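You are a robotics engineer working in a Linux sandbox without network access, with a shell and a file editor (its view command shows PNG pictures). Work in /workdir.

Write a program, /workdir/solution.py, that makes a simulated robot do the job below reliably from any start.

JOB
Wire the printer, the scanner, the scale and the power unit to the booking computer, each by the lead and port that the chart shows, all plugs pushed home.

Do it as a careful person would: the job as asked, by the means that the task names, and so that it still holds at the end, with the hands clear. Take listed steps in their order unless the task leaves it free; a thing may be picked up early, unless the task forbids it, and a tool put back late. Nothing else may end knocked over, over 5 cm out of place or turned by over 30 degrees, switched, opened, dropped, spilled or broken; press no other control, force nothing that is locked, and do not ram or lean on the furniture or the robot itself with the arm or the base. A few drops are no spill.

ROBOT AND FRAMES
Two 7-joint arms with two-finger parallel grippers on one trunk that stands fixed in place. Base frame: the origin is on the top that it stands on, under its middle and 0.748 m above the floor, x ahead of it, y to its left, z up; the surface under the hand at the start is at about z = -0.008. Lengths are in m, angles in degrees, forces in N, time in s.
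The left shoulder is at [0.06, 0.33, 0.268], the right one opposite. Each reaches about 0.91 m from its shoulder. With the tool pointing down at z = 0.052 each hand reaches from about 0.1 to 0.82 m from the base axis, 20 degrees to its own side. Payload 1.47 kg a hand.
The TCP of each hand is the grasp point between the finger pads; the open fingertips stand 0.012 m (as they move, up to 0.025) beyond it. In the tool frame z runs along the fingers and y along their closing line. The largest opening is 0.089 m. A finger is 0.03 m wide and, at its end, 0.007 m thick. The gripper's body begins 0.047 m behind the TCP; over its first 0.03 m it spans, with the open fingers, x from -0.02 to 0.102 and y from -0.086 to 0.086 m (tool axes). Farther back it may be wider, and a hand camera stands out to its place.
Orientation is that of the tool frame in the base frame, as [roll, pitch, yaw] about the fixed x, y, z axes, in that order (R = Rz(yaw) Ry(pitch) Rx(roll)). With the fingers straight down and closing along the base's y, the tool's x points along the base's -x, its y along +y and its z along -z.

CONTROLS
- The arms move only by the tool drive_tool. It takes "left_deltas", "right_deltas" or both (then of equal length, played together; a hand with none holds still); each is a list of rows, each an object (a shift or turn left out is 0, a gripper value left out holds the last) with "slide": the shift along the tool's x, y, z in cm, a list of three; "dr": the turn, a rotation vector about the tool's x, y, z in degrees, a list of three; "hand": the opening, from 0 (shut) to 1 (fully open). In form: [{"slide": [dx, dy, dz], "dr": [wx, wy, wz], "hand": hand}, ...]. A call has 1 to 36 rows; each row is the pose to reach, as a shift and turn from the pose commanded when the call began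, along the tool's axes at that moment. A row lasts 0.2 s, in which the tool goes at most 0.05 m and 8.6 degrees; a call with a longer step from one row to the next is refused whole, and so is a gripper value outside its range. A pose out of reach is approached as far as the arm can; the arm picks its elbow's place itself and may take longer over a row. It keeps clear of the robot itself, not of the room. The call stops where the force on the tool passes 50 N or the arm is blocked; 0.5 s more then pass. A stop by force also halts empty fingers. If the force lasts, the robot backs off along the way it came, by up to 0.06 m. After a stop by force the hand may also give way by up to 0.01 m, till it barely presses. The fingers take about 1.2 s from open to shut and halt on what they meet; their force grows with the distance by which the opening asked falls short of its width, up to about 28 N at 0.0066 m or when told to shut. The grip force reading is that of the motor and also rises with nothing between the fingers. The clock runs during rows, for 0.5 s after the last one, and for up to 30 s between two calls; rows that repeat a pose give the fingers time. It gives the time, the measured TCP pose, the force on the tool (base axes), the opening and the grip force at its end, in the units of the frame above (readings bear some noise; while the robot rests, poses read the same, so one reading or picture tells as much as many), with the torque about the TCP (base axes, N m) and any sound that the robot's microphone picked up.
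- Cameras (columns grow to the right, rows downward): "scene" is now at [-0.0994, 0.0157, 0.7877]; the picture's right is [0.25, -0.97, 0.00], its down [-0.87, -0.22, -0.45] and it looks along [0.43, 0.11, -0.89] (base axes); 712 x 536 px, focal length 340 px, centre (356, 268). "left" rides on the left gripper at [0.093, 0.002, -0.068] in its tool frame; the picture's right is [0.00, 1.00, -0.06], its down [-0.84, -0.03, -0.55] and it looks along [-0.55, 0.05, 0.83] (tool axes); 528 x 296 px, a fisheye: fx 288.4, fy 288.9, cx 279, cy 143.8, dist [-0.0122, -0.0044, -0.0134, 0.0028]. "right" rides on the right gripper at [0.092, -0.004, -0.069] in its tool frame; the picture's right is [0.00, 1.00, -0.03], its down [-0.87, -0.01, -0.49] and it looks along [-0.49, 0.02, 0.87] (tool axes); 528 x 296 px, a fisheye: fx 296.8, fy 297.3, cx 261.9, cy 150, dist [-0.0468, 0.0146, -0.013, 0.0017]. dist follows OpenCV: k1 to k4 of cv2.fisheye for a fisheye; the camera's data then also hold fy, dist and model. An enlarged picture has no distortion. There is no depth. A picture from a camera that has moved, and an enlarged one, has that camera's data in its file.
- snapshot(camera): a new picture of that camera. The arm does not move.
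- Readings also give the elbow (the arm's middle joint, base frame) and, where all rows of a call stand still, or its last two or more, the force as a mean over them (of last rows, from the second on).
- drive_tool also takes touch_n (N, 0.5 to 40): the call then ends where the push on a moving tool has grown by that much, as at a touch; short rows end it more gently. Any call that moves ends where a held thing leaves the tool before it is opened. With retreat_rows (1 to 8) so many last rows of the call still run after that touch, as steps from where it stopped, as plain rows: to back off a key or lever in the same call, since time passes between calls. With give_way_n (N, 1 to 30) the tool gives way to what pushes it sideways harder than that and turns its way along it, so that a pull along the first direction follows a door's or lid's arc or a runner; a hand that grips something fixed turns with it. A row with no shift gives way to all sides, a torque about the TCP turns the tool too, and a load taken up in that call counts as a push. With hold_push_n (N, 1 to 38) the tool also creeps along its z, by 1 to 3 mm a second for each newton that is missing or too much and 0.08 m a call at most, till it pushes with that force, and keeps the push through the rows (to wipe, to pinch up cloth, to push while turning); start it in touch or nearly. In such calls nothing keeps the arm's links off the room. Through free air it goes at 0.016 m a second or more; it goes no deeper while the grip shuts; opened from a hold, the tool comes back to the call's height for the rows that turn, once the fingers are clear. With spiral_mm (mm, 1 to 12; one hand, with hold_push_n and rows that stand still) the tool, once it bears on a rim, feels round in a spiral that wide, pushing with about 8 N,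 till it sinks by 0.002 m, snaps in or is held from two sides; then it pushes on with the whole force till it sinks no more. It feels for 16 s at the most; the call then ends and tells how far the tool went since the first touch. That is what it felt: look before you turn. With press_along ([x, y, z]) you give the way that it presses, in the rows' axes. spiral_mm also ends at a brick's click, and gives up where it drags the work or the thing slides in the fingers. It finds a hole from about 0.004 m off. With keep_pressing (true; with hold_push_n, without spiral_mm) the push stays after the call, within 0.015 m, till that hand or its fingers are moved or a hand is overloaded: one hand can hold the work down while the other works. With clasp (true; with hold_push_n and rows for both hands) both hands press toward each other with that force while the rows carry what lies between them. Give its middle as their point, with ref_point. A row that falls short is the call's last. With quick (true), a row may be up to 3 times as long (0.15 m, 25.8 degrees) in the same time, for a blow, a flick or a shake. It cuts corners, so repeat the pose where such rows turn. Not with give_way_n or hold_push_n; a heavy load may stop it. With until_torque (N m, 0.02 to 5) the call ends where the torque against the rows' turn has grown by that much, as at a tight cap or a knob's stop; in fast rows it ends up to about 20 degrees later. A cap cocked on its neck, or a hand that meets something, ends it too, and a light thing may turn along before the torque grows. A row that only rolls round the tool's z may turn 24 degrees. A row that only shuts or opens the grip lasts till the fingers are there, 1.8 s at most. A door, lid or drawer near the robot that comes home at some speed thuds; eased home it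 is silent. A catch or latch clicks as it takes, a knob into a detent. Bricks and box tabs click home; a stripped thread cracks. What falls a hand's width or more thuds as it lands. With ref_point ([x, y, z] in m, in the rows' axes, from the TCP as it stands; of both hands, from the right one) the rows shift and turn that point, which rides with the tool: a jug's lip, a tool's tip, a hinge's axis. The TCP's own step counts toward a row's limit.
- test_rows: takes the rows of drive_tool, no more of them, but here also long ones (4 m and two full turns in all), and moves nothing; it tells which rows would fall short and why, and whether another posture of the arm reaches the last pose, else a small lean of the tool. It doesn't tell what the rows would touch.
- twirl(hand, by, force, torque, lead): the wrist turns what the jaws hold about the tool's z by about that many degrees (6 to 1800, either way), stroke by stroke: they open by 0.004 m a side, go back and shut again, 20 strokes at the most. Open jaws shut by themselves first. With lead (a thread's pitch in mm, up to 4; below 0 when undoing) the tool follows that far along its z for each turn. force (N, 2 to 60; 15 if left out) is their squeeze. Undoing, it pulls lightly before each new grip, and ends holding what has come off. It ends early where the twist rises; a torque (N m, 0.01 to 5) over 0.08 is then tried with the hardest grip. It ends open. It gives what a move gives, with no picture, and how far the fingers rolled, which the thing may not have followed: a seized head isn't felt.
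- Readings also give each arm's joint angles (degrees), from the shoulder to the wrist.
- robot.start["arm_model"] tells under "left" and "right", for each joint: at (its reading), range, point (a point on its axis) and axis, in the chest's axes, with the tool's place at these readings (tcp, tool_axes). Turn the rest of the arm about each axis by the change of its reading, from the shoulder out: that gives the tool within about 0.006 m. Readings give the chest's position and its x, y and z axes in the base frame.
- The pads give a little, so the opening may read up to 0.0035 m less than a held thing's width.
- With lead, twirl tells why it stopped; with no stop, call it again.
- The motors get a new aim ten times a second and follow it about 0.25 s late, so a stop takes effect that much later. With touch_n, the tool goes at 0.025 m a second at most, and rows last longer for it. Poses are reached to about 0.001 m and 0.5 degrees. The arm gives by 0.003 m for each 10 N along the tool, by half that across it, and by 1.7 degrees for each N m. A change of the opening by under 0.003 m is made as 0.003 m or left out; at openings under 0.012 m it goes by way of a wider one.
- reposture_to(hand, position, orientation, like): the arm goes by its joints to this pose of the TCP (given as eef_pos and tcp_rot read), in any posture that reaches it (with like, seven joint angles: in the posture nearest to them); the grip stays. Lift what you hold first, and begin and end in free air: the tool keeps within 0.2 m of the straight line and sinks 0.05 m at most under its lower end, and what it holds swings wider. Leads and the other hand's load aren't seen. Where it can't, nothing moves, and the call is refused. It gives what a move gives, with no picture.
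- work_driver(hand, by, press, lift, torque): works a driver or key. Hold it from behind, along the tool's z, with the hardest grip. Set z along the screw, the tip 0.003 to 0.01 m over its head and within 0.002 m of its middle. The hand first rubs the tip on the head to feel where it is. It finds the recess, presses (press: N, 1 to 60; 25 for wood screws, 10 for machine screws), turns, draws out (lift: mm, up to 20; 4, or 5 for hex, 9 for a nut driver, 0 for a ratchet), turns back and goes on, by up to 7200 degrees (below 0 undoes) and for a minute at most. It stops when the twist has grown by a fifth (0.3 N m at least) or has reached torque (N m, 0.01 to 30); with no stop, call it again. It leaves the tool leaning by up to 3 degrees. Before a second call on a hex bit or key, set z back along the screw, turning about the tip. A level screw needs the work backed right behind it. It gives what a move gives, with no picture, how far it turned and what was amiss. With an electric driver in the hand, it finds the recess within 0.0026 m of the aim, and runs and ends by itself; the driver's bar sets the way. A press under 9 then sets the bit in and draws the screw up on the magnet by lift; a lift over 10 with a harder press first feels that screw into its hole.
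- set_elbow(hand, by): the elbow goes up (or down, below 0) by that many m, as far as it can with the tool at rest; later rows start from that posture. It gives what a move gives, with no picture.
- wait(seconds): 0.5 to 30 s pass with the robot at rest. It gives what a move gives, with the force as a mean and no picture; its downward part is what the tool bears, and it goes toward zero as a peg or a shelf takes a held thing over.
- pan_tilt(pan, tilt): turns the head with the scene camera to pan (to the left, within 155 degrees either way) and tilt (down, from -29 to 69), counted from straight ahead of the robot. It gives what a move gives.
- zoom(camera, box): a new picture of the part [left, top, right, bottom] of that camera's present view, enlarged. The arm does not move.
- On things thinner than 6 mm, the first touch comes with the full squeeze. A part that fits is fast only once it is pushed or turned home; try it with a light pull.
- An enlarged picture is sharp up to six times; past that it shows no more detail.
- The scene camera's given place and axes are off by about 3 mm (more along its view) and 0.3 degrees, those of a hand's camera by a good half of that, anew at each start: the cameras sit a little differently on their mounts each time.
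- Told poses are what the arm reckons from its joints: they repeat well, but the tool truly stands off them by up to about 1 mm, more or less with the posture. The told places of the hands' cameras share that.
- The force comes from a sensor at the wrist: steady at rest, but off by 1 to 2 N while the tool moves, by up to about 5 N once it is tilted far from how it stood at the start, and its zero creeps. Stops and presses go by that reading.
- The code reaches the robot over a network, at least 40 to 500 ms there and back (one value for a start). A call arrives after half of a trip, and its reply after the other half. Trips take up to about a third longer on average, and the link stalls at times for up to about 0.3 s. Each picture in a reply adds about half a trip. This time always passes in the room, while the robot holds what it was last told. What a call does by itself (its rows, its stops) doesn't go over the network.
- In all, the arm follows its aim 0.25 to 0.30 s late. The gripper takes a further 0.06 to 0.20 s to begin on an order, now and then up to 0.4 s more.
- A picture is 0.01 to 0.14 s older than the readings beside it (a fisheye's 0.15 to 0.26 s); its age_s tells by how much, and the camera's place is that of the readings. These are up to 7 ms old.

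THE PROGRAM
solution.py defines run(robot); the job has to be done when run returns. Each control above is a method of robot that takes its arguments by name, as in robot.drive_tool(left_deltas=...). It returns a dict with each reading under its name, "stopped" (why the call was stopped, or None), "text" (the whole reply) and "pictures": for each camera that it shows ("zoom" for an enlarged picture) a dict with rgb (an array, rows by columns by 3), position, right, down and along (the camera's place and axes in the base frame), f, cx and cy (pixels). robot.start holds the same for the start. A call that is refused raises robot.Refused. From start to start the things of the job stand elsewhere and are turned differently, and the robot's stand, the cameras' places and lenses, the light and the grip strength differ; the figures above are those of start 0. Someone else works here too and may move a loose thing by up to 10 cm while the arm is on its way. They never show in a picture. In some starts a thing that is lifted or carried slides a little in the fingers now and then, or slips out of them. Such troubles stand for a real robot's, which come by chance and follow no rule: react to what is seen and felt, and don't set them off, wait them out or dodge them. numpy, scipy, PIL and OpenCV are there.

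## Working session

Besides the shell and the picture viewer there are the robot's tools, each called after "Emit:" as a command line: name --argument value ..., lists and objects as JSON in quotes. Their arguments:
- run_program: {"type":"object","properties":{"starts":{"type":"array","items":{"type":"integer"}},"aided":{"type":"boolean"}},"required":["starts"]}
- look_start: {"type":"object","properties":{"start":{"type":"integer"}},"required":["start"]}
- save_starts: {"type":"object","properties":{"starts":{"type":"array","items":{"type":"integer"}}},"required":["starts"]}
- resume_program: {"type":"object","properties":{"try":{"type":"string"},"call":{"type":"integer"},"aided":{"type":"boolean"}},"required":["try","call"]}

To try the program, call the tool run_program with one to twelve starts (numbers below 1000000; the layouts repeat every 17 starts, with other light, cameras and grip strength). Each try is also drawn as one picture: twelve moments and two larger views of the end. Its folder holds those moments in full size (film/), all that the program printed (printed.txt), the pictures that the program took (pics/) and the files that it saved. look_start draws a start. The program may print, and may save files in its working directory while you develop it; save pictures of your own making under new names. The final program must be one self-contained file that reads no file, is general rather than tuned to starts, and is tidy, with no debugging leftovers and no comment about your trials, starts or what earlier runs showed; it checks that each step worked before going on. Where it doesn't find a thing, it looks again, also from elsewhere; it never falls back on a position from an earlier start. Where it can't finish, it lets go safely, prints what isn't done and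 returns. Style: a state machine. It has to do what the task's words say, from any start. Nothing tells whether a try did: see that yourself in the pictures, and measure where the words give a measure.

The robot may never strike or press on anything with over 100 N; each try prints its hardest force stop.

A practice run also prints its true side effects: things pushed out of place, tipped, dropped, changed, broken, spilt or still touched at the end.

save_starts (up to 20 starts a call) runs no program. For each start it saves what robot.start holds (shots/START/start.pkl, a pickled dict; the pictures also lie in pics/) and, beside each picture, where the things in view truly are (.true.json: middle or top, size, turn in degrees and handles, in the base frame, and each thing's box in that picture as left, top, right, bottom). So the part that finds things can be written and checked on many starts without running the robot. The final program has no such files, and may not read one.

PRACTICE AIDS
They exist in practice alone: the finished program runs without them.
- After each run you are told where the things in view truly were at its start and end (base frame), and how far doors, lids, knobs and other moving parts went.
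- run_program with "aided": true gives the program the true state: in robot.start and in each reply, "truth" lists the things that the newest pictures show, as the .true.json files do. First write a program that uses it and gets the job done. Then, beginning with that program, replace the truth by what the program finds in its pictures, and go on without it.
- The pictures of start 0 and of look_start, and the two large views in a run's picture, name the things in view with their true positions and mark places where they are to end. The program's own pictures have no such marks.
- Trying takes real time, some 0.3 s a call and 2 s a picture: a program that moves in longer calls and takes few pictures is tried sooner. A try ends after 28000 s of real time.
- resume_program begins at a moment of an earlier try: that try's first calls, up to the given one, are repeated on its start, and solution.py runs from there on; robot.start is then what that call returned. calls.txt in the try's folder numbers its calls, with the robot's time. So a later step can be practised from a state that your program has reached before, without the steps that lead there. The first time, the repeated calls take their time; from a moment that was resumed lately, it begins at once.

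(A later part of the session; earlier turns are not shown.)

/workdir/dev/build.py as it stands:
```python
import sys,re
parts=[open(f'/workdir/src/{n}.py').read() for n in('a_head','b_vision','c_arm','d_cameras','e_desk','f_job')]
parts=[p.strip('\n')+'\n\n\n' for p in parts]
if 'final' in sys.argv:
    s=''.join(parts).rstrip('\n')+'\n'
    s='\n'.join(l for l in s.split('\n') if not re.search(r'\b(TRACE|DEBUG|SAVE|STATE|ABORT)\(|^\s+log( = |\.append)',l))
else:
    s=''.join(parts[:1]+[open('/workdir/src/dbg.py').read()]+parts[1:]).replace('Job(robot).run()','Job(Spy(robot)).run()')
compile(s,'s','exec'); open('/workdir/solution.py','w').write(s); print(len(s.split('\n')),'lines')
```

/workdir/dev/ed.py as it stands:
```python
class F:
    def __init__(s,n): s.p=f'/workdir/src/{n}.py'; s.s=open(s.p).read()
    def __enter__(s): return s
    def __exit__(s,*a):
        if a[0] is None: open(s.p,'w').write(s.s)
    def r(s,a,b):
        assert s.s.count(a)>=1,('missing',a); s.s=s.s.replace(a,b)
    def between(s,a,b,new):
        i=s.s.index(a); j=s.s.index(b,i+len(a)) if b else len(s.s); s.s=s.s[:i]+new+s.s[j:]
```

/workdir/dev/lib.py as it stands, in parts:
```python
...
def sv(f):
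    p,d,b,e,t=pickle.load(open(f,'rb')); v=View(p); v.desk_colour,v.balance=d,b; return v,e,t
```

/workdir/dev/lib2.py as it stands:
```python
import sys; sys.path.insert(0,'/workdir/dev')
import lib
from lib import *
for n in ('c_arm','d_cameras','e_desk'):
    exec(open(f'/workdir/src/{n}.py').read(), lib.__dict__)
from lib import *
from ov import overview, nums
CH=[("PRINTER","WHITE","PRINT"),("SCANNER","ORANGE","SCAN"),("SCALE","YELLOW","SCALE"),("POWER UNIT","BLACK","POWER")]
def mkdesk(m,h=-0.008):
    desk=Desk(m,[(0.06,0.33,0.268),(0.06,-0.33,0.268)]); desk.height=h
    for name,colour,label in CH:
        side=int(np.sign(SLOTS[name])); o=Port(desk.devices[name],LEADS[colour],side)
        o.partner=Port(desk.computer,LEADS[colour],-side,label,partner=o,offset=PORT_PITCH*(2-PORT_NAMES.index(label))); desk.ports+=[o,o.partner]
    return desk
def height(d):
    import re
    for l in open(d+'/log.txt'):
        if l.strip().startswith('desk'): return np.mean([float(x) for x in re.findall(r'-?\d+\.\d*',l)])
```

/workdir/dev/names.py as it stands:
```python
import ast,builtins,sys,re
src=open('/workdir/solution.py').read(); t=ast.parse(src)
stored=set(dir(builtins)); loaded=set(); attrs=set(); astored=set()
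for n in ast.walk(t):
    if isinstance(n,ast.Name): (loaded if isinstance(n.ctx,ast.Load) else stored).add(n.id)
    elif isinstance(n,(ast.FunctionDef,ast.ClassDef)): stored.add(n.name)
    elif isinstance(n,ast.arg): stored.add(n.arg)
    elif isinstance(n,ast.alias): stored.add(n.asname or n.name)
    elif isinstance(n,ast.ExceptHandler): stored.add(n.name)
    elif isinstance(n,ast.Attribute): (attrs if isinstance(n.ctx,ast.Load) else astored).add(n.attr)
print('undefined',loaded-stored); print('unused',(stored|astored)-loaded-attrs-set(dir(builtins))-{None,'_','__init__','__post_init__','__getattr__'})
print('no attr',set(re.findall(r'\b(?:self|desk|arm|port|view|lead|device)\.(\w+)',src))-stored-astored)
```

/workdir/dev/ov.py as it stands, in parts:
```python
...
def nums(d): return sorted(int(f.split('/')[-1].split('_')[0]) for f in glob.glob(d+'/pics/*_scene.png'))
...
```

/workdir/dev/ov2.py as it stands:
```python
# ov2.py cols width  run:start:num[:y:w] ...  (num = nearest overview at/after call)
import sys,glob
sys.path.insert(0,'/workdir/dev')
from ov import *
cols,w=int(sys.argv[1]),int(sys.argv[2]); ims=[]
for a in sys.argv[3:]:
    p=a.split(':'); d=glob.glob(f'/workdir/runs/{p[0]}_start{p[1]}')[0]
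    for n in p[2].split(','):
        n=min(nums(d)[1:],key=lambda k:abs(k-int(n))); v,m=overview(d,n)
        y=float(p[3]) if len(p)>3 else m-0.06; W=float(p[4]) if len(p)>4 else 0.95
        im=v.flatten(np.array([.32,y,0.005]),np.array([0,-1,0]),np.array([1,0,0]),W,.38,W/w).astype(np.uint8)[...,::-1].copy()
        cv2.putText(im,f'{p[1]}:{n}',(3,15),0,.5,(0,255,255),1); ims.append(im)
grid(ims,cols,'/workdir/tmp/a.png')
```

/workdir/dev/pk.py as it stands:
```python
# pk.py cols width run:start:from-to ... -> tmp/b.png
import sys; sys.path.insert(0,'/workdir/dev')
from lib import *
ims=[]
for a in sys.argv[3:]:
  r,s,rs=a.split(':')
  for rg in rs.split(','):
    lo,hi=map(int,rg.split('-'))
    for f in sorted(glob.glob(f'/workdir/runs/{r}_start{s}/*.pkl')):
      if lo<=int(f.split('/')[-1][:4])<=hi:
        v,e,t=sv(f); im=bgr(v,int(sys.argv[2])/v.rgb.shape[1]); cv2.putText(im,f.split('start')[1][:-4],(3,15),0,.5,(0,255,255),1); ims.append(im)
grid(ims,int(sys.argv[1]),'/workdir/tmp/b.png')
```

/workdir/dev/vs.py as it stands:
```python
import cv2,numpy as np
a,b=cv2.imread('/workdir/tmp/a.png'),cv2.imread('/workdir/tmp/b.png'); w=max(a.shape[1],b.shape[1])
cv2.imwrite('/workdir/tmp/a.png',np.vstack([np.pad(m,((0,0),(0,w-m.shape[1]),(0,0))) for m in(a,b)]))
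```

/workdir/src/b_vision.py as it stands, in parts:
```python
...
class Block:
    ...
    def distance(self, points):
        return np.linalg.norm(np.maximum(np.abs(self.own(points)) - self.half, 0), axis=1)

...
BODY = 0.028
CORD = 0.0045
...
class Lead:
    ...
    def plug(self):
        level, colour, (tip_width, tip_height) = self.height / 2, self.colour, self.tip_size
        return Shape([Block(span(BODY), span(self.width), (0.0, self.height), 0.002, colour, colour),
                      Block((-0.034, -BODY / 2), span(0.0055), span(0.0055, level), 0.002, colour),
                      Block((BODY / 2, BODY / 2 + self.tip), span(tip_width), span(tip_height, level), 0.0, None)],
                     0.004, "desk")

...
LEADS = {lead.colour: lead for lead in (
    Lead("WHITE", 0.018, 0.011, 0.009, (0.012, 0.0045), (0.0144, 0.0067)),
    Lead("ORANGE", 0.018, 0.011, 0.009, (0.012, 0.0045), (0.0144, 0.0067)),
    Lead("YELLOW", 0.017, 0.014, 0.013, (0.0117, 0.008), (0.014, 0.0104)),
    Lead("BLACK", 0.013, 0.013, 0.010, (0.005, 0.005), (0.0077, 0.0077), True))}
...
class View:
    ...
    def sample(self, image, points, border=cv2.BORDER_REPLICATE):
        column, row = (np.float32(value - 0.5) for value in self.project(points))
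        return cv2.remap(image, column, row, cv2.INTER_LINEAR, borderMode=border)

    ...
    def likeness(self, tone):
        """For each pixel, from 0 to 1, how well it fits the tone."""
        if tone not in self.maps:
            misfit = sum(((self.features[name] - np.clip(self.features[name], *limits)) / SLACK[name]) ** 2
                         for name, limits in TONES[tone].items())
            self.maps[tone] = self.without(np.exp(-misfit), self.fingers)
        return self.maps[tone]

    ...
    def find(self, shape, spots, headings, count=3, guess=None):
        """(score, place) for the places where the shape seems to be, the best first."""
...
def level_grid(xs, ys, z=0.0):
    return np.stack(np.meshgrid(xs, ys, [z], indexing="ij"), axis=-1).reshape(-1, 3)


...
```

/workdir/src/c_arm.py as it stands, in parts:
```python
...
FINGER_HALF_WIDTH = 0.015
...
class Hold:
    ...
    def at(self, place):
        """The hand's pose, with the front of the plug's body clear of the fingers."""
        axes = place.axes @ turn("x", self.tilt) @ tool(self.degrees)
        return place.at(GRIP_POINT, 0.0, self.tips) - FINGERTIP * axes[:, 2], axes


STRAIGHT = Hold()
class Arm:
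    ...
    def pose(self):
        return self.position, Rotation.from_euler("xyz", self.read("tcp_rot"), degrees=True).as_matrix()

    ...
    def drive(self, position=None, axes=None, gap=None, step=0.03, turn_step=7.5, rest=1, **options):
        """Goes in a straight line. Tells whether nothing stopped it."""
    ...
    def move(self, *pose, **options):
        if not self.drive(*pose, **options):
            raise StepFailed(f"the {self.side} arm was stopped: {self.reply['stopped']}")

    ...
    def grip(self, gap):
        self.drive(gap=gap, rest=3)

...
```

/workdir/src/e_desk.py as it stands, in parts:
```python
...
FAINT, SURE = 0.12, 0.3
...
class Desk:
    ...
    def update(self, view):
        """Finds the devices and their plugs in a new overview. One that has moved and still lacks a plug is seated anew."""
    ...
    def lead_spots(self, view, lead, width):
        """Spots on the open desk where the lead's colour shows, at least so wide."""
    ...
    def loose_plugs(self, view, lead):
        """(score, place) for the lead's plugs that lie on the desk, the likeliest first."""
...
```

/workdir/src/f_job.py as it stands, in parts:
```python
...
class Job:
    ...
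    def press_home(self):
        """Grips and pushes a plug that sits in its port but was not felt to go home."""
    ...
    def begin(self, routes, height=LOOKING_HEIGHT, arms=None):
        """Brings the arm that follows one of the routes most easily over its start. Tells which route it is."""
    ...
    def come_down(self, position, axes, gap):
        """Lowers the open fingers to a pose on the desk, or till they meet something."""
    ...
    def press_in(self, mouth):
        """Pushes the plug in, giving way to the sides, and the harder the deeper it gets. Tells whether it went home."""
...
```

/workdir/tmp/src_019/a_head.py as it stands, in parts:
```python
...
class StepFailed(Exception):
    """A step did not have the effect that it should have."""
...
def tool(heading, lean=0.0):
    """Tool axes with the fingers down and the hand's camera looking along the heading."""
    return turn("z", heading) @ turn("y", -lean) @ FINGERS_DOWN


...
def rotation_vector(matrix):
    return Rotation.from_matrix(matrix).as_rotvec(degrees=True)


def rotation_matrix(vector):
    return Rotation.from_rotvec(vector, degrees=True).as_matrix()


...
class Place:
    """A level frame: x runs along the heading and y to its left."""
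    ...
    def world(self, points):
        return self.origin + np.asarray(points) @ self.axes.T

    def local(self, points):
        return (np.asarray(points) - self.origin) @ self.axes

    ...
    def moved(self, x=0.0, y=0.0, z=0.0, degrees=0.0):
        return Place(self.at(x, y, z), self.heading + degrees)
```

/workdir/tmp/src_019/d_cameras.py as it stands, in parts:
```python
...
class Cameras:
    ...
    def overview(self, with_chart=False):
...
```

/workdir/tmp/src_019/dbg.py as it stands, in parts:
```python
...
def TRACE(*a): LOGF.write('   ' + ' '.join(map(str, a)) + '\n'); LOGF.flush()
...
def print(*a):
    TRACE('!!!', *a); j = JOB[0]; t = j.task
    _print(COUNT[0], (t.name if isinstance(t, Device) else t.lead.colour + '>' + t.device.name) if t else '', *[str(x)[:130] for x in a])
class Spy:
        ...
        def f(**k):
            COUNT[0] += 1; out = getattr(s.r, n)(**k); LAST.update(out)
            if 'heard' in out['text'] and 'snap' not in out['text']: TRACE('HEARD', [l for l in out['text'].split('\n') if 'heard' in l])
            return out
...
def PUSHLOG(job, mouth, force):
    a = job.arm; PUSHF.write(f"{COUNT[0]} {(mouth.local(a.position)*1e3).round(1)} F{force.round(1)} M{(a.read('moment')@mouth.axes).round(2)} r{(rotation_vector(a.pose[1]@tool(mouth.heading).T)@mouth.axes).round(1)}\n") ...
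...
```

Emit:
resume_program --try "020_start23" --call 526 --aided true

```text
start 23: the program crashed; ended at 1037 s after 0 calls; force stops 0; side effects: desk orange lead a is still touched; picture: runs/021_start23/film.png
truly, at the start (base frame, m): white lead middle [0.21, 0.262, -0.001]; white plug middle [0.298, 0.469, 0.002], turned -5.0 degrees; white plug middle [0.194, 0.047, 0.002], turned -160.0 degrees; orange lead middle [0.33, 0.303, -0.001]; orange plug middle [0.339, 0.514, 0.002], turned -2.0 degrees; orange plug middle [0.321, 0.092, 0.002], turned 178.0 degrees; yellow lead middle [0.31, -0.024, 0.0]; yellow plug middle [0.291, 0.178, 0.003], turned 8.0 degrees; yellow plug middle [0.371, -0.213, 0.003], turned -144.0 degrees; black lead middle [0.267, 0.039, 0.0]; black plug middle [0.249, 0.285, 0.003], turned 7.0 degrees; black plug middle [0.284, -0.206, 0.003], turned -168.0 degrees; desk scanner middle [0.41, 0.331, 0.079], turned -83.0 degrees; desk scale middle [0.49, -0.083, 0.032], turned -86.0 degrees; wiring chart middle [0.647, 0.079, 0.129], turned -85.0 degrees; booking computer middle [0.466, 0.134, 0.028], turned -86.0 degrees
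truly, at the end (base frame, m): white lead middle [0.245, 0.303, 0.006]; white plug middle [0.381, 0.457, 0.032], turned -86.0 degrees; white plug middle [0.191, 0.083, 0.002], turned 176.0 degrees; orange lead middle [0.294, 0.197, 0.001]; orange plug middle [0.309, 0.313, 0.003], turned -87.0 degrees; orange plug middle [0.34, 0.009, 0.002], turned 174.0 degrees; yellow lead middle [0.28, -0.017, 0.008]; yellow plug middle [0.294, 0.145, 0.003], turned -35.0 degrees; yellow plug middle [0.423, -0.088, 0.032], turned -86.0 degrees; black lead middle [0.306, -0.05, 0.007]; black plug middle [0.225, 0.182, 0.003], turned 21.0 degrees; black plug middle [0.432, -0.229, 0.032], turned -86.0 degrees; desk scanner middle [0.46, 0.325, 0.079], turned -86.0 degrees; waybill printer middle [0.45, 0.462, 0.052], turned -86.0 degrees; booking computer middle [0.474, 0.134, 0.028], turned -86.0 degrees; wiring chart middle [0.647, 0.079, 0.129], turned -85.0 degrees
Traceback (most recent call last):
  File "solution.py", line 1750, in run
    Job(Spy(robot)).run()
    ~~~^^^^^^^^^^^^
  File "solution.py", line 1211, in __init__
    self.cameras = Cameras(robot)
                   ~~~~~~~^^^^^^^
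  File "solution.py", line 846, in __init__
    head = self.first["scene"]
           ~~~~~~~~~~^^^^^^^^^
KeyError: 'scene'
```

```bash
cd /workdir && python - <<'E'
import sys; sys.path.insert(0,'/workdir/dev')
from ed import F
with F('dbg') as f:
    f.r('''    def __init__(s, r): s.r = r; s.start = r.start; s.Refused = r.Refused
''','''    def __init__(s, r):
        s.r = r; s.start = dict(r.start); s.Refused = r.Refused
        if len(s.start['pictures']) < 3: s.start['pictures'] = {c: r.snapshot(camera=c)['pictures'][c] for c in ('scene', 'left', 'right')}
''')
E
python dev/build.py; awk '$1>480 && $1<530 && /snapshot/' runs/020_start23/calls.txt;  awk '$1>740 && $1<830 && /snapshot/' runs/020_start22/calls.txt
```

```text
1755 lines
505 994.2 s snapshot
780 1346.6 s snapshot
785 1352.6 s snapshot
810 1393.7 s snapshot
815 1399.7 s snapshot
```

Emit:
resume_program --try "020_start23" --call 505 --aided true

```text
start 23: the program ran to its end; ended at 2786 s after 960 calls; force stops 0; side effects: none; picture: runs/022_start23/film.png
truly, at the start (base frame, m): white lead middle [0.21, 0.262, -0.001]; white plug middle [0.298, 0.469, 0.002], turned -5.0 degrees; white plug middle [0.194, 0.047, 0.002], turned -160.0 degrees; orange lead middle [0.33, 0.303, -0.001]; orange plug middle [0.339, 0.514, 0.002], turned -2.0 degrees; orange plug middle [0.321, 0.092, 0.002], turned 178.0 degrees; yellow lead middle [0.31, -0.024, 0.0]; yellow plug middle [0.291, 0.178, 0.003], turned 8.0 degrees; yellow plug middle [0.371, -0.213, 0.003], turned -144.0 degrees; black lead middle [0.267, 0.039, 0.0]; black plug middle [0.249, 0.285, 0.003], turned 7.0 degrees; black plug middle [0.284, -0.206, 0.003], turned -168.0 degrees; desk scanner middle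 [0.41, 0.331, 0.079], turned -83.0 degrees; desk scale middle [0.49, -0.083, 0.032], turned -86.0 degrees; wiring chart middle [0.647, 0.079, 0.129], turned -85.0 degrees; booking computer middle [0.466, 0.134, 0.028], turned -86.0 degrees
truly, at the end (base frame, m): white lead middle [0.28, 0.33, 0.013]; white plug middle [0.376, 0.455, 0.033], turned -88.0 degrees; white plug middle [0.398, 0.221, 0.032], turned -86.0 degrees; orange lead middle [0.36, 0.238, 0.012]; orange plug middle [0.391, 0.32, 0.032], turned -86.0 degrees; orange plug middle [0.405, 0.129, 0.033], turned -85.0 degrees; yellow lead middle [0.321, -0.016, 0.014]; yellow plug middle [0.41, 0.084, 0.032], turned -86.0 degrees; yellow plug middle [0.423, -0.088, 0.032], turned -85.0 degrees; black lead middle [0.301, -0.077, 0.011]; black plug middle [0.412, 0.037, 0.032], turned -86.0 degrees; black plug middle [0.423, -0.2, 0.032], turned -106.0 degrees
126 PRINTER seat_device: the left arm was stopped: stopped in row 2 (left hand): the force on the tool changed by as much as was asked; the co
214 WHITE>PRINTER press_home: the left arm was stopped: stopped in row 3 (left hand): the arm was blocked; the commanded pose is now the measured on
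383 WHITE>PRINTER reel_in: neither the WHITE plug nor its cord can be got at
424 WHITE>PRINTER press_home: the left arm was stopped: stopped in row 3 (left hand): the arm was blocked; the commanded pose is now the measured on
444 WHITE>PRINTER reel_in: neither the WHITE plug nor its cord can be got at
485 WHITE>PRINTER press_home: the left arm was stopped: stopped in row 3 (left hand): the arm was blocked; the commanded pose is now the measured on
591 BLACK>COMPUTER fetch_plug: the plug is not in the fingers by itself and by its sides
614 BLACK>COMPUTER reel_in: the right arm was stopped: stopped in row 12 (right hand): the force on the tool changed by as much as was asked; the com
849 WHITE>PRINTER reel_in: the left arm was stopped: stopped in row 3 (left hand): the force on the tool changed by as much as was asked; the comman
902 WHITE>PRINTER press_home: the left arm was stopped: stopped in row 3 (left hand): the arm was blocked; the commanded pose is now the measured on
945 WHITE>PRINTER reel_in: the left arm was stopped: stopped in row 4 (left hand): the force on the tool changed by as much as was asked; the comman
957 WHITE>PRINTER Not done: the WHITE lead at the PRINTER.
```

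```bash
cd /workdir && N=2600 python dev/lg.py 022 23 100 800; grep -A6 "press_home WHITE" runs/022_start23/log.txt | head -8 | cut -c1-260; python dev/ov.py 022 23
```

```text
== 23 (layout 6)  115 SCANNER:  117 PRINTER: L0 !left arm was stopped: stopped in row 2 (left hand): force on tool chan | PORT YELLOW SCALE False True | PORT WHITE PRINTER False True | PORT BLACK POWER UNIT False True |  133 PRINTER: L0  150 POWER U: R0 PORT YELLOW SCALE False True | PORT WHITE PRINTER False True | PORT BLACK POWER UNIT False True | 
177 W>PRINT: L1 214 STOP ed; the commanded pose | !left arm was stopped: stopped in row 3 (left hand): arm was blocked; c | PORT YELLOW SCALE False True | PORT WHITE PRINTER False True | PORT BLACK POWER UNIT False True | 
222 Y>SCALE: R0 push NOSNAP 19.3:42 [0.2 -0.1] | PORT WHITE PRINTER False True | PORT BLACK POWER UNIT False True | 
265 B>POWER: L0 push NOSNAP 16.2:42 [-0.1 -0.3] | PORT WHITE PRINTER False True | 
314 O>SCANN: L2 gap 0.02 | tilt 13 gap 0.0196 tips 4.5 | tilt -13 gap 0.0179 tips 3.7 | ok | PORT WHITE PRINTER False True | 
371 W>PRINT: SEARCH L0 search 0.47 [] | L0 search 0.25 [(0.21, [0.19, 0.08])] | L0 search 0.01 [(0.32, [0.19, 0.08])] | REEL !neither WHITE plug nor its cord can be got at | PORT WHITE PRINTER False True | 
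389 W>PRINT: L1 424 STOP ed; the commanded pose | !left arm was stopped: stopped in row 3 (left hand): arm was blocked; c | PORT WHITE PRINTER False True | 
432 W>PRINT: SEARCH L0 search 0.47 [] | L0 search 0.25 [(0.21, [0.19, 0.08])] | L0 search 0.01 [(0.35, [0.19, 0.08])] | REEL !neither WHITE plug nor its cord can be got at | PORT WHITE PRINTER False True | 
450 W>PRINT: L1 485 STOP ed; the commanded pose | !left arm was stopped: stopped in row 3 (left hand): arm was blocked; c | PORT WHITE PRINTER False True | 
493 O>COMPU: SHIFT L1 hold 86 (0, 0) jam [-130 80] -62 | PORT WHITE PRINTER False True | 
521 Y>COMPU: L0 ok | PORT WHITE PRINTER False True | 
578 B>COMPU: R0 plug 0.21 [7 -1] 1 T[96.2 58.3 28.6] 67.5 91 | gap 0.0029 | !plug is not in fingers by itself and by its sides | PORT WHITE PRINTER False True | 
599 B>COMPU: REEL R0 reel [0.313 -0.112 -0.004] [-0.036 0.081 0] | cord gap 0.0032 | !right arm was stopped: stopped in row 12 (right hand): force on tool c | PORT WHITE PRINTER False True | moved POWER UNIT [-10.8 6.1 0] -20.0 | 
626 W>COMPU: R2 ok | PORT WHITE PRINTER False True | 
686 B>COMPU: L2f ahead 21 tips 1.5 | ok | PORT WHITE PRINTER False True | 
752 O>COMPU: R2 plug 0.57 [1 -1] 2 T[0.4 1.5 2.7] 1.1 90 | gap 0.0204 | tilt 17 gap 0.0179 tips 4.5 | ok |  950 t2768
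177 t1338 press_home WHITE>PRINTER
   begin left 0 0.74 [-65. -34.  35. 135.  19.  75. 144.]
     214 l [413.2, 462.5, 69.6] e [-34.7, -5.3, -16.0] F [-1.0, 1.2, 0.2] 0.0179 stopped in row 3 (left hand): the arm was blocked; the commanded pose is now the measured one 
   !!! press_home: the left arm was stopped: stopped in row 3 (left hand): the arm was blocked; the commanded pose is now the measured one
214 t1407 recover WHITE>PRINTER
215 t1409 choose 
   PORT YELLOW SCALE False True
--
[560, 561, 564, 589, 697, 742, 788, 831, 881, 939, 957, 1000, 1018, 1061, 1089, 1146, 1167, 1194, 1254, 1321, 1383, 1434, 1479]
```

```bash
cd /workdir && awk '$1<215' runs/022_start23/push.txt | awk 'NR%2==1' | tr -s ' ' | cut -c1-100; echo; awk '$1>222 && $1<260' runs/022_start23/push.txt | awk 'NR%3==1' | tr -s ' ' | cut -c1-100; grep -B1 "^578 " runs/022_start23/log.txt; python dev/ov2.py 2 520 022:23:1146,1194:0.0:0.7 && python dev/pk.py 4 260 022:23:578-614 && python dev/vs.py
```

```text
188 [ 9. -0. 0.] F[0. 0. 0.] M[-0.03 -0.02 0.08] r[-0.1 -0.1 0.6]
190 [9.2 0.1 0.2] F[-7.7 0.2 4.2] M[-0.02 0.02 0.09] r[-0. 0.3 0.2]
192 [9.4 0.2 0.1] F[-11.8 -0.5 4.3] M[-0.06 0.16 0.09] r[ 0. 0.2 -0.1]
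194 [9.4 0.2 0.1] F[-15. 1.2 3.1] M[-0.02 0.32 0.14] r[-0.2 0.2 -0.1]
196 [9.5 0.2 0.2] F[-18.3 0.3 1.3] M[-0.07 0.44 0.13] r[-0.1 0.3 -0.1]
198 [ 9.8 -0.2 0.2] F[-23.8 1.4 2. ] M[-0.05 0.55 0.09] r[ 0.1 0.4 -0.1]
200 [ 9.7 -0.1 0.1] F[-28.7 0.3 2.8] M[ 0.01 0.67 -0.06] r[-0.2 0.2 0.1]
202 [ 9.8 -0.2 0.2] F[-35.7 0.8 4.6] M[-0.02 0.84 0.03] r[-0. 0.4 0.1]
204 [10.1 -0.1 0.2] F[-36.1 0.4 1.8] M[-0.04 0.86 0.15] r[-0.2 0.2 -0.1]
206 [10.6 -0. 0.2] F[-37.1 -0.8 3.9] M[-0.06 0.87 0.09] r[ 0.2 -0.1 0. ]
208 [10.8 0.3 0.3] F[-36.4 2.2 2.1] M[0.06 0.9 0.13] r[-0.4 0.1 -0.1]
210 [12.7 0. 0.3] F[-37.3 -0.6 3.9] M[-0.02 0.82 0.07] r[-0. -0. 0.]
212 [13.1 0. 0.3] F[-37.9 1.3 4.4] M[0.03 0.82 0.13] r[ 0. 0.1 -0.1]

233 [13. 0. 0.] F[0. 0. 0.] M[-0.1 0.16 0.07] r[0.3 0. 0.1]
236 [13.1 0.2 0.1] F[-7.6 0.1 2.4] M[-0.14 0.21 0.06] r[-0.3 0.5 0. ]
239 [13.1 0.2 0. ] F[-15.3 -0.6 4.1] M[-0.15 0.25 -0.1 ] r[-0.2 0.2 0.1]
242 [13.2 0.2 0. ] F[-21. 1.3 1.4] M[-0.08 0.34 -0.09] r[-0.2 0.3 -0.1]
245 [13.2 0.2 0. ] F[-29.8 -0.3 4.4] M[-0.08 0.63 -0.16] r[-0.1 0.3 0.2]
248 [13.3 0.2 0. ] F[-35.7 -0.6 4.5] M[-0.09 0.73 -0.02] r[-0. 0.4 0. ]
251 [15.3 0.2 -0.2] F[-38.5 0.6 0.6] M[-0.12 0.9 -0.03] r[-0. 0.1 0. ]
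254 [19.3 0.2 -0.2] F[-40. -0.7 1.1] M[-0.13 0.68 -0.16] r[ 0.1 -0.1 -0.1]
   options WP16.4/0.00 WC9.4/0.37 OC10.0/0.32 BC8.6/0.30
578 t2071 approach_plug BLACK>COMPUTER
```

View /workdir/tmp/a.png

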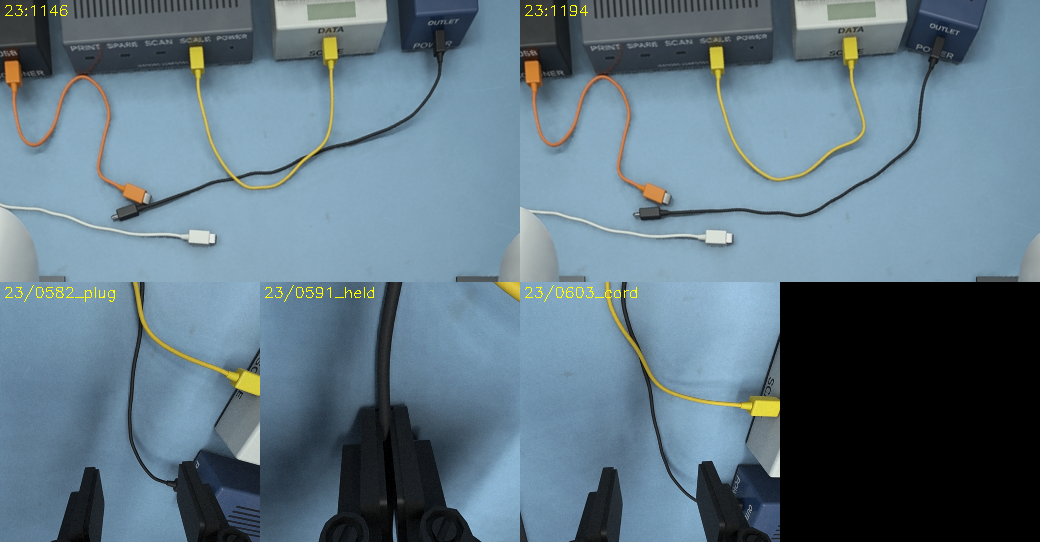

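```bash
cd /workdir && cat > tmp/e.py <<'E'
import sys; sys.path.insert(0,'/workdir/dev')
from ed import F
with F('e_desk') as f:
    f.r('''        return [(score, place) for score, place in view.find(lead.plug, spots, np.arange(-180, 180, 15), 5) if score > FAINT]
''','''        found = [(score * (1 - 0.6 * self.runs_on(view, place, lead)), place)
                 for score, place in view.find(lead.plug, spots, np.arange(-180, 180, 15), 6)]
        return sorted((item for item in found if item[0] > FAINT), key=lambda item: -item[0])

    @staticmethod
    def runs_on(view, plug, lead):
        """From 0 to 1, how plainly the cord goes on past a plug's tip, as where a cord and its shadow only look like a plug."""
        ahead = level_grid(np.linspace(0.016, 0.05, 18), np.arange(-0.01, 0.0101, 0.001), CORD).reshape(18, -1, 3)
        return view.sample(view.likeness(lead.colour), plug.world(ahead)).max(axis=1).min()
''')
with F('f_job') as f:
    f.between('''    def press_home(self):''','''    def release_plug''','''    def press_home(self):
        """Pushes a plug that sits in its port but was not heard to snap in. The fingers take it by the neck, behind its body."""
        port, lead = self.task, self.task.lead
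        port.awkward = True
        position, axes = STRAIGHT.at(port.place.moved(-BODY - FINGER_HALF_WIDTH - 0.002, 0.0, -lead.height / 2))
        self.begin([[(position, axes), STRAIGHT.at(port.place)]])
        self.come_down(position, axes, lead.opening)
        self.arm.grip(0.0)
        TRACE("neck", self.arm.gap)
        self.mouth = Place(self.arm.position, port.place.heading).moved(-lead.tip)
        if self.arm.gap < 0.001 or not self.press_in(self.mouth):
            raise StepFailed("there is no plug in the port")
        port.pushed = True
        return self.release_plug

''')
    f.r('''        self.task.pushed, self.task.awkward, self.way_back = True, False, []''','''        self.task.awkward, self.way_back = False, []''')
    f.between('''        """Pushes the plug in, giving way to the sides''','''        arm.move(mouth.at(-0.002, *mouth''','''        """Pushes the plug in, giving way to the sides, and the harder the deeper it gets. Tells whether it went in."""
        arm, port, axes = self.arm, self.task, tool(mouth.heading)
        free, moving, port.pushed = arm.force, True, False
        log = []
        for _ in range(45):
            force, advance = (arm.force - free) @ mouth.axes, mouth.local(arm.position)[0]
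            port.pushed = port.pushed or "snap" in arm.reply["text"] or "click" in arm.reply["text"]
            log.append(f"{advance * 1000:.1f}:{-force[0]:.0f}{'*' * port.pushed}"); PUSHLOG(self, mouth, force)
            if advance > port.lead.tip + 0.016:
                break
            if not moving or -force[0] > (18 if port.pushed else np.interp(advance, (0.0005, 0.0045), (9, 40))):
                TRACE("blocked" if advance < 0.0045 else "push", " ".join(log), (mouth.local(arm.position)[1:] * 1000).round(1))
                if port.pushed or advance > port.lead.tip - 0.003:
                    return True
                break
            straighten = rotation_matrix(0.7 * rotation_vector(axes @ arm.pose[1].T))
            moving = arm.drive(arm.aim[0] + mouth.axes @ (0.0015, 0.0003 * force[1], 0.0002 * force[2]), straighten @ arm.aim[1], rest=2)
''')
E
python tmp/e.py; cat > tmp/t10.py <<'E'
import sys; sys.path.insert(0,'/workdir/dev')
from lib2 import *
rows=[]
for f in sorted(glob.glob('/workdir/runs/0[12][0792]_*/*_plug.pkl')+glob.glob('/workdir/runs/0[12][0792]_*/*_search.pkl')):
    if int(f.split('runs/')[1][:3])<17: continue
    v,e,t=sv(f)
    if e[0]!='BLACK' or not t: continue
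    desk=mkdesk(v.eye[1],height(f.rsplit('/',1)[0])); desk.devices={}
    lead=LEADS['BLACK']; sp=desk.lead_spots(v,lead,0.005); sp=sp[(sp[:,0]<0.385)&(sp[:,0]>0.15)]
    tr=[np.array(x['centre']) for x in t if x['name']=='black plug']
    for s,p in v.find(lead.plug,sp,np.arange(-180,180,15),6):
        ok=any(p.distance(c)<0.012 for c in tr)
        if s>0.12: rows.append((ok,round(s,2),round(float(desk.runs_on(v,p,lead)),1)))
print('true',' '.join(f'{s}/{r}' for o,s,r in rows if o)); print('false',' '.join(f'{s}/{r}' for o,s,r in rows if not o))
E
python tmp/t10.py; cat > tmp/t11.py <<'E'
import sys; sys.path.insert(0,'/workdir/dev')
from lib2 import *
for a in sys.argv[1:]:
    r,s,ns=a.split(':'); d=glob.glob(f'/workdir/runs/{r}_start{s}')[0]
    for n in ns.split(','):
        n=min(nums(d)[1:],key=lambda k:abs(k-int(n))); v,m=overview(d,n); desk=mkdesk(m,height(d)); desk.update(v); desk.row=desk.computer.place
        print('|',s,n,[(round(float(s),2),round(float(desk.runs_on(v,p,LEADS['BLACK'])),1),p.origin[:2].round(2).tolist()) for s,p in desk.loose_plugs(v,LEADS['BLACK'])])
E
python tmp/t11.py 022:23:1146,1194 019:21:521,696 019:24:576 020:22:650 019:20:520 | sed 's/PORT[A-Za-z ]*True //g'
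```

```text
true 0.58/0.0 0.57/0.0 0.54/0.0 0.57/0.0 0.32/0.0 0.47/0.0 0.54/0.0 0.51/0.0 0.59/0.0 0.52/0.0 0.38/0.0 0.58/0.0 0.57/0.0 0.54/0.0 0.5/1.0 0.6/0.0 0.33/0.0 0.3/0.0 0.18/0.0 0.47/0.0 0.46/0.0 0.57/0.0 0.6/0.0 0.54/0.0 0.57/0.0 0.54/0.0 0.51/0.0 0.56/0.0 0.51/0.0 0.52/0.0 0.51/0.0 0.59/0.0 0.54/0.0 0.56/0.0 0.6/0.0 0.57/0.0 0.43/0.0 0.36/0.0 0.37/0.0 0.39/0.0 0.54/0.0 0.57/0.0 0.58/0.0 0.55/0.0 0.54/0.0 0.48/0.0
false 0.29/1.0 0.24/1.0 0.25/1.0 0.25/1.0 0.19/1.0 0.2/1.0 0.16/1.0 0.35/1.0 0.26/1.0 0.13/1.0 0.25/1.0 0.17/1.0 0.24/0.0 0.2/0.9 0.19/0.4 0.21/0.0 0.19/1.0 0.18/0.0 0.21/0.0 0.16/0.9 0.32/1.0 0.13/1.0 0.27/1.0 0.21/1.0 0.19/0.0 0.14/0.0 0.31/1.0 0.25/1.0 0.25/1.0 0.21/0.0 0.3/1.0 0.22/0.0 0.21/0.0 0.23/1.0 0.27/1.0 0.27/1.0 0.26/0.2 0.23/1.0 0.21/1.0 0.21/1.0 0.25/1.0 0.21/1.0 0.25/1.0
| 23 1146 [(0.3, 0.0, [0.22, 0.18]), (0.12, 1.0, [0.33, -0.16])]
| 23 1194 [(0.48, 0.0, [0.22, 0.18])]
| 21 521 [(0.33, 0.0, [0.32, 0.03]), (0.16, 0.7, [0.29, -0.13]), (0.13, 1.0, [0.31, -0.28])]
| 21 696 [(0.42, 0.0, [0.31, -0.01])]
| 24 576 [(0.29, 0.0, [0.36, -0.4]), (0.21, 0.0, [0.33, -0.46]), (0.13, 1.0, [0.27, -0.71])]
| 22 650 [(0.43, 0.0, [0.3, -0.21])]
| 20 520 [(0.45, 0.0, [0.29, 0.17]), (0.13, 1.0, [0.3, -0.19])]
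```

```bash
cd /workdir && python dev/build.py; python dev/names.py
```

```text
1766 lines
undefined set()
unused {'time'}
no attr set()
```

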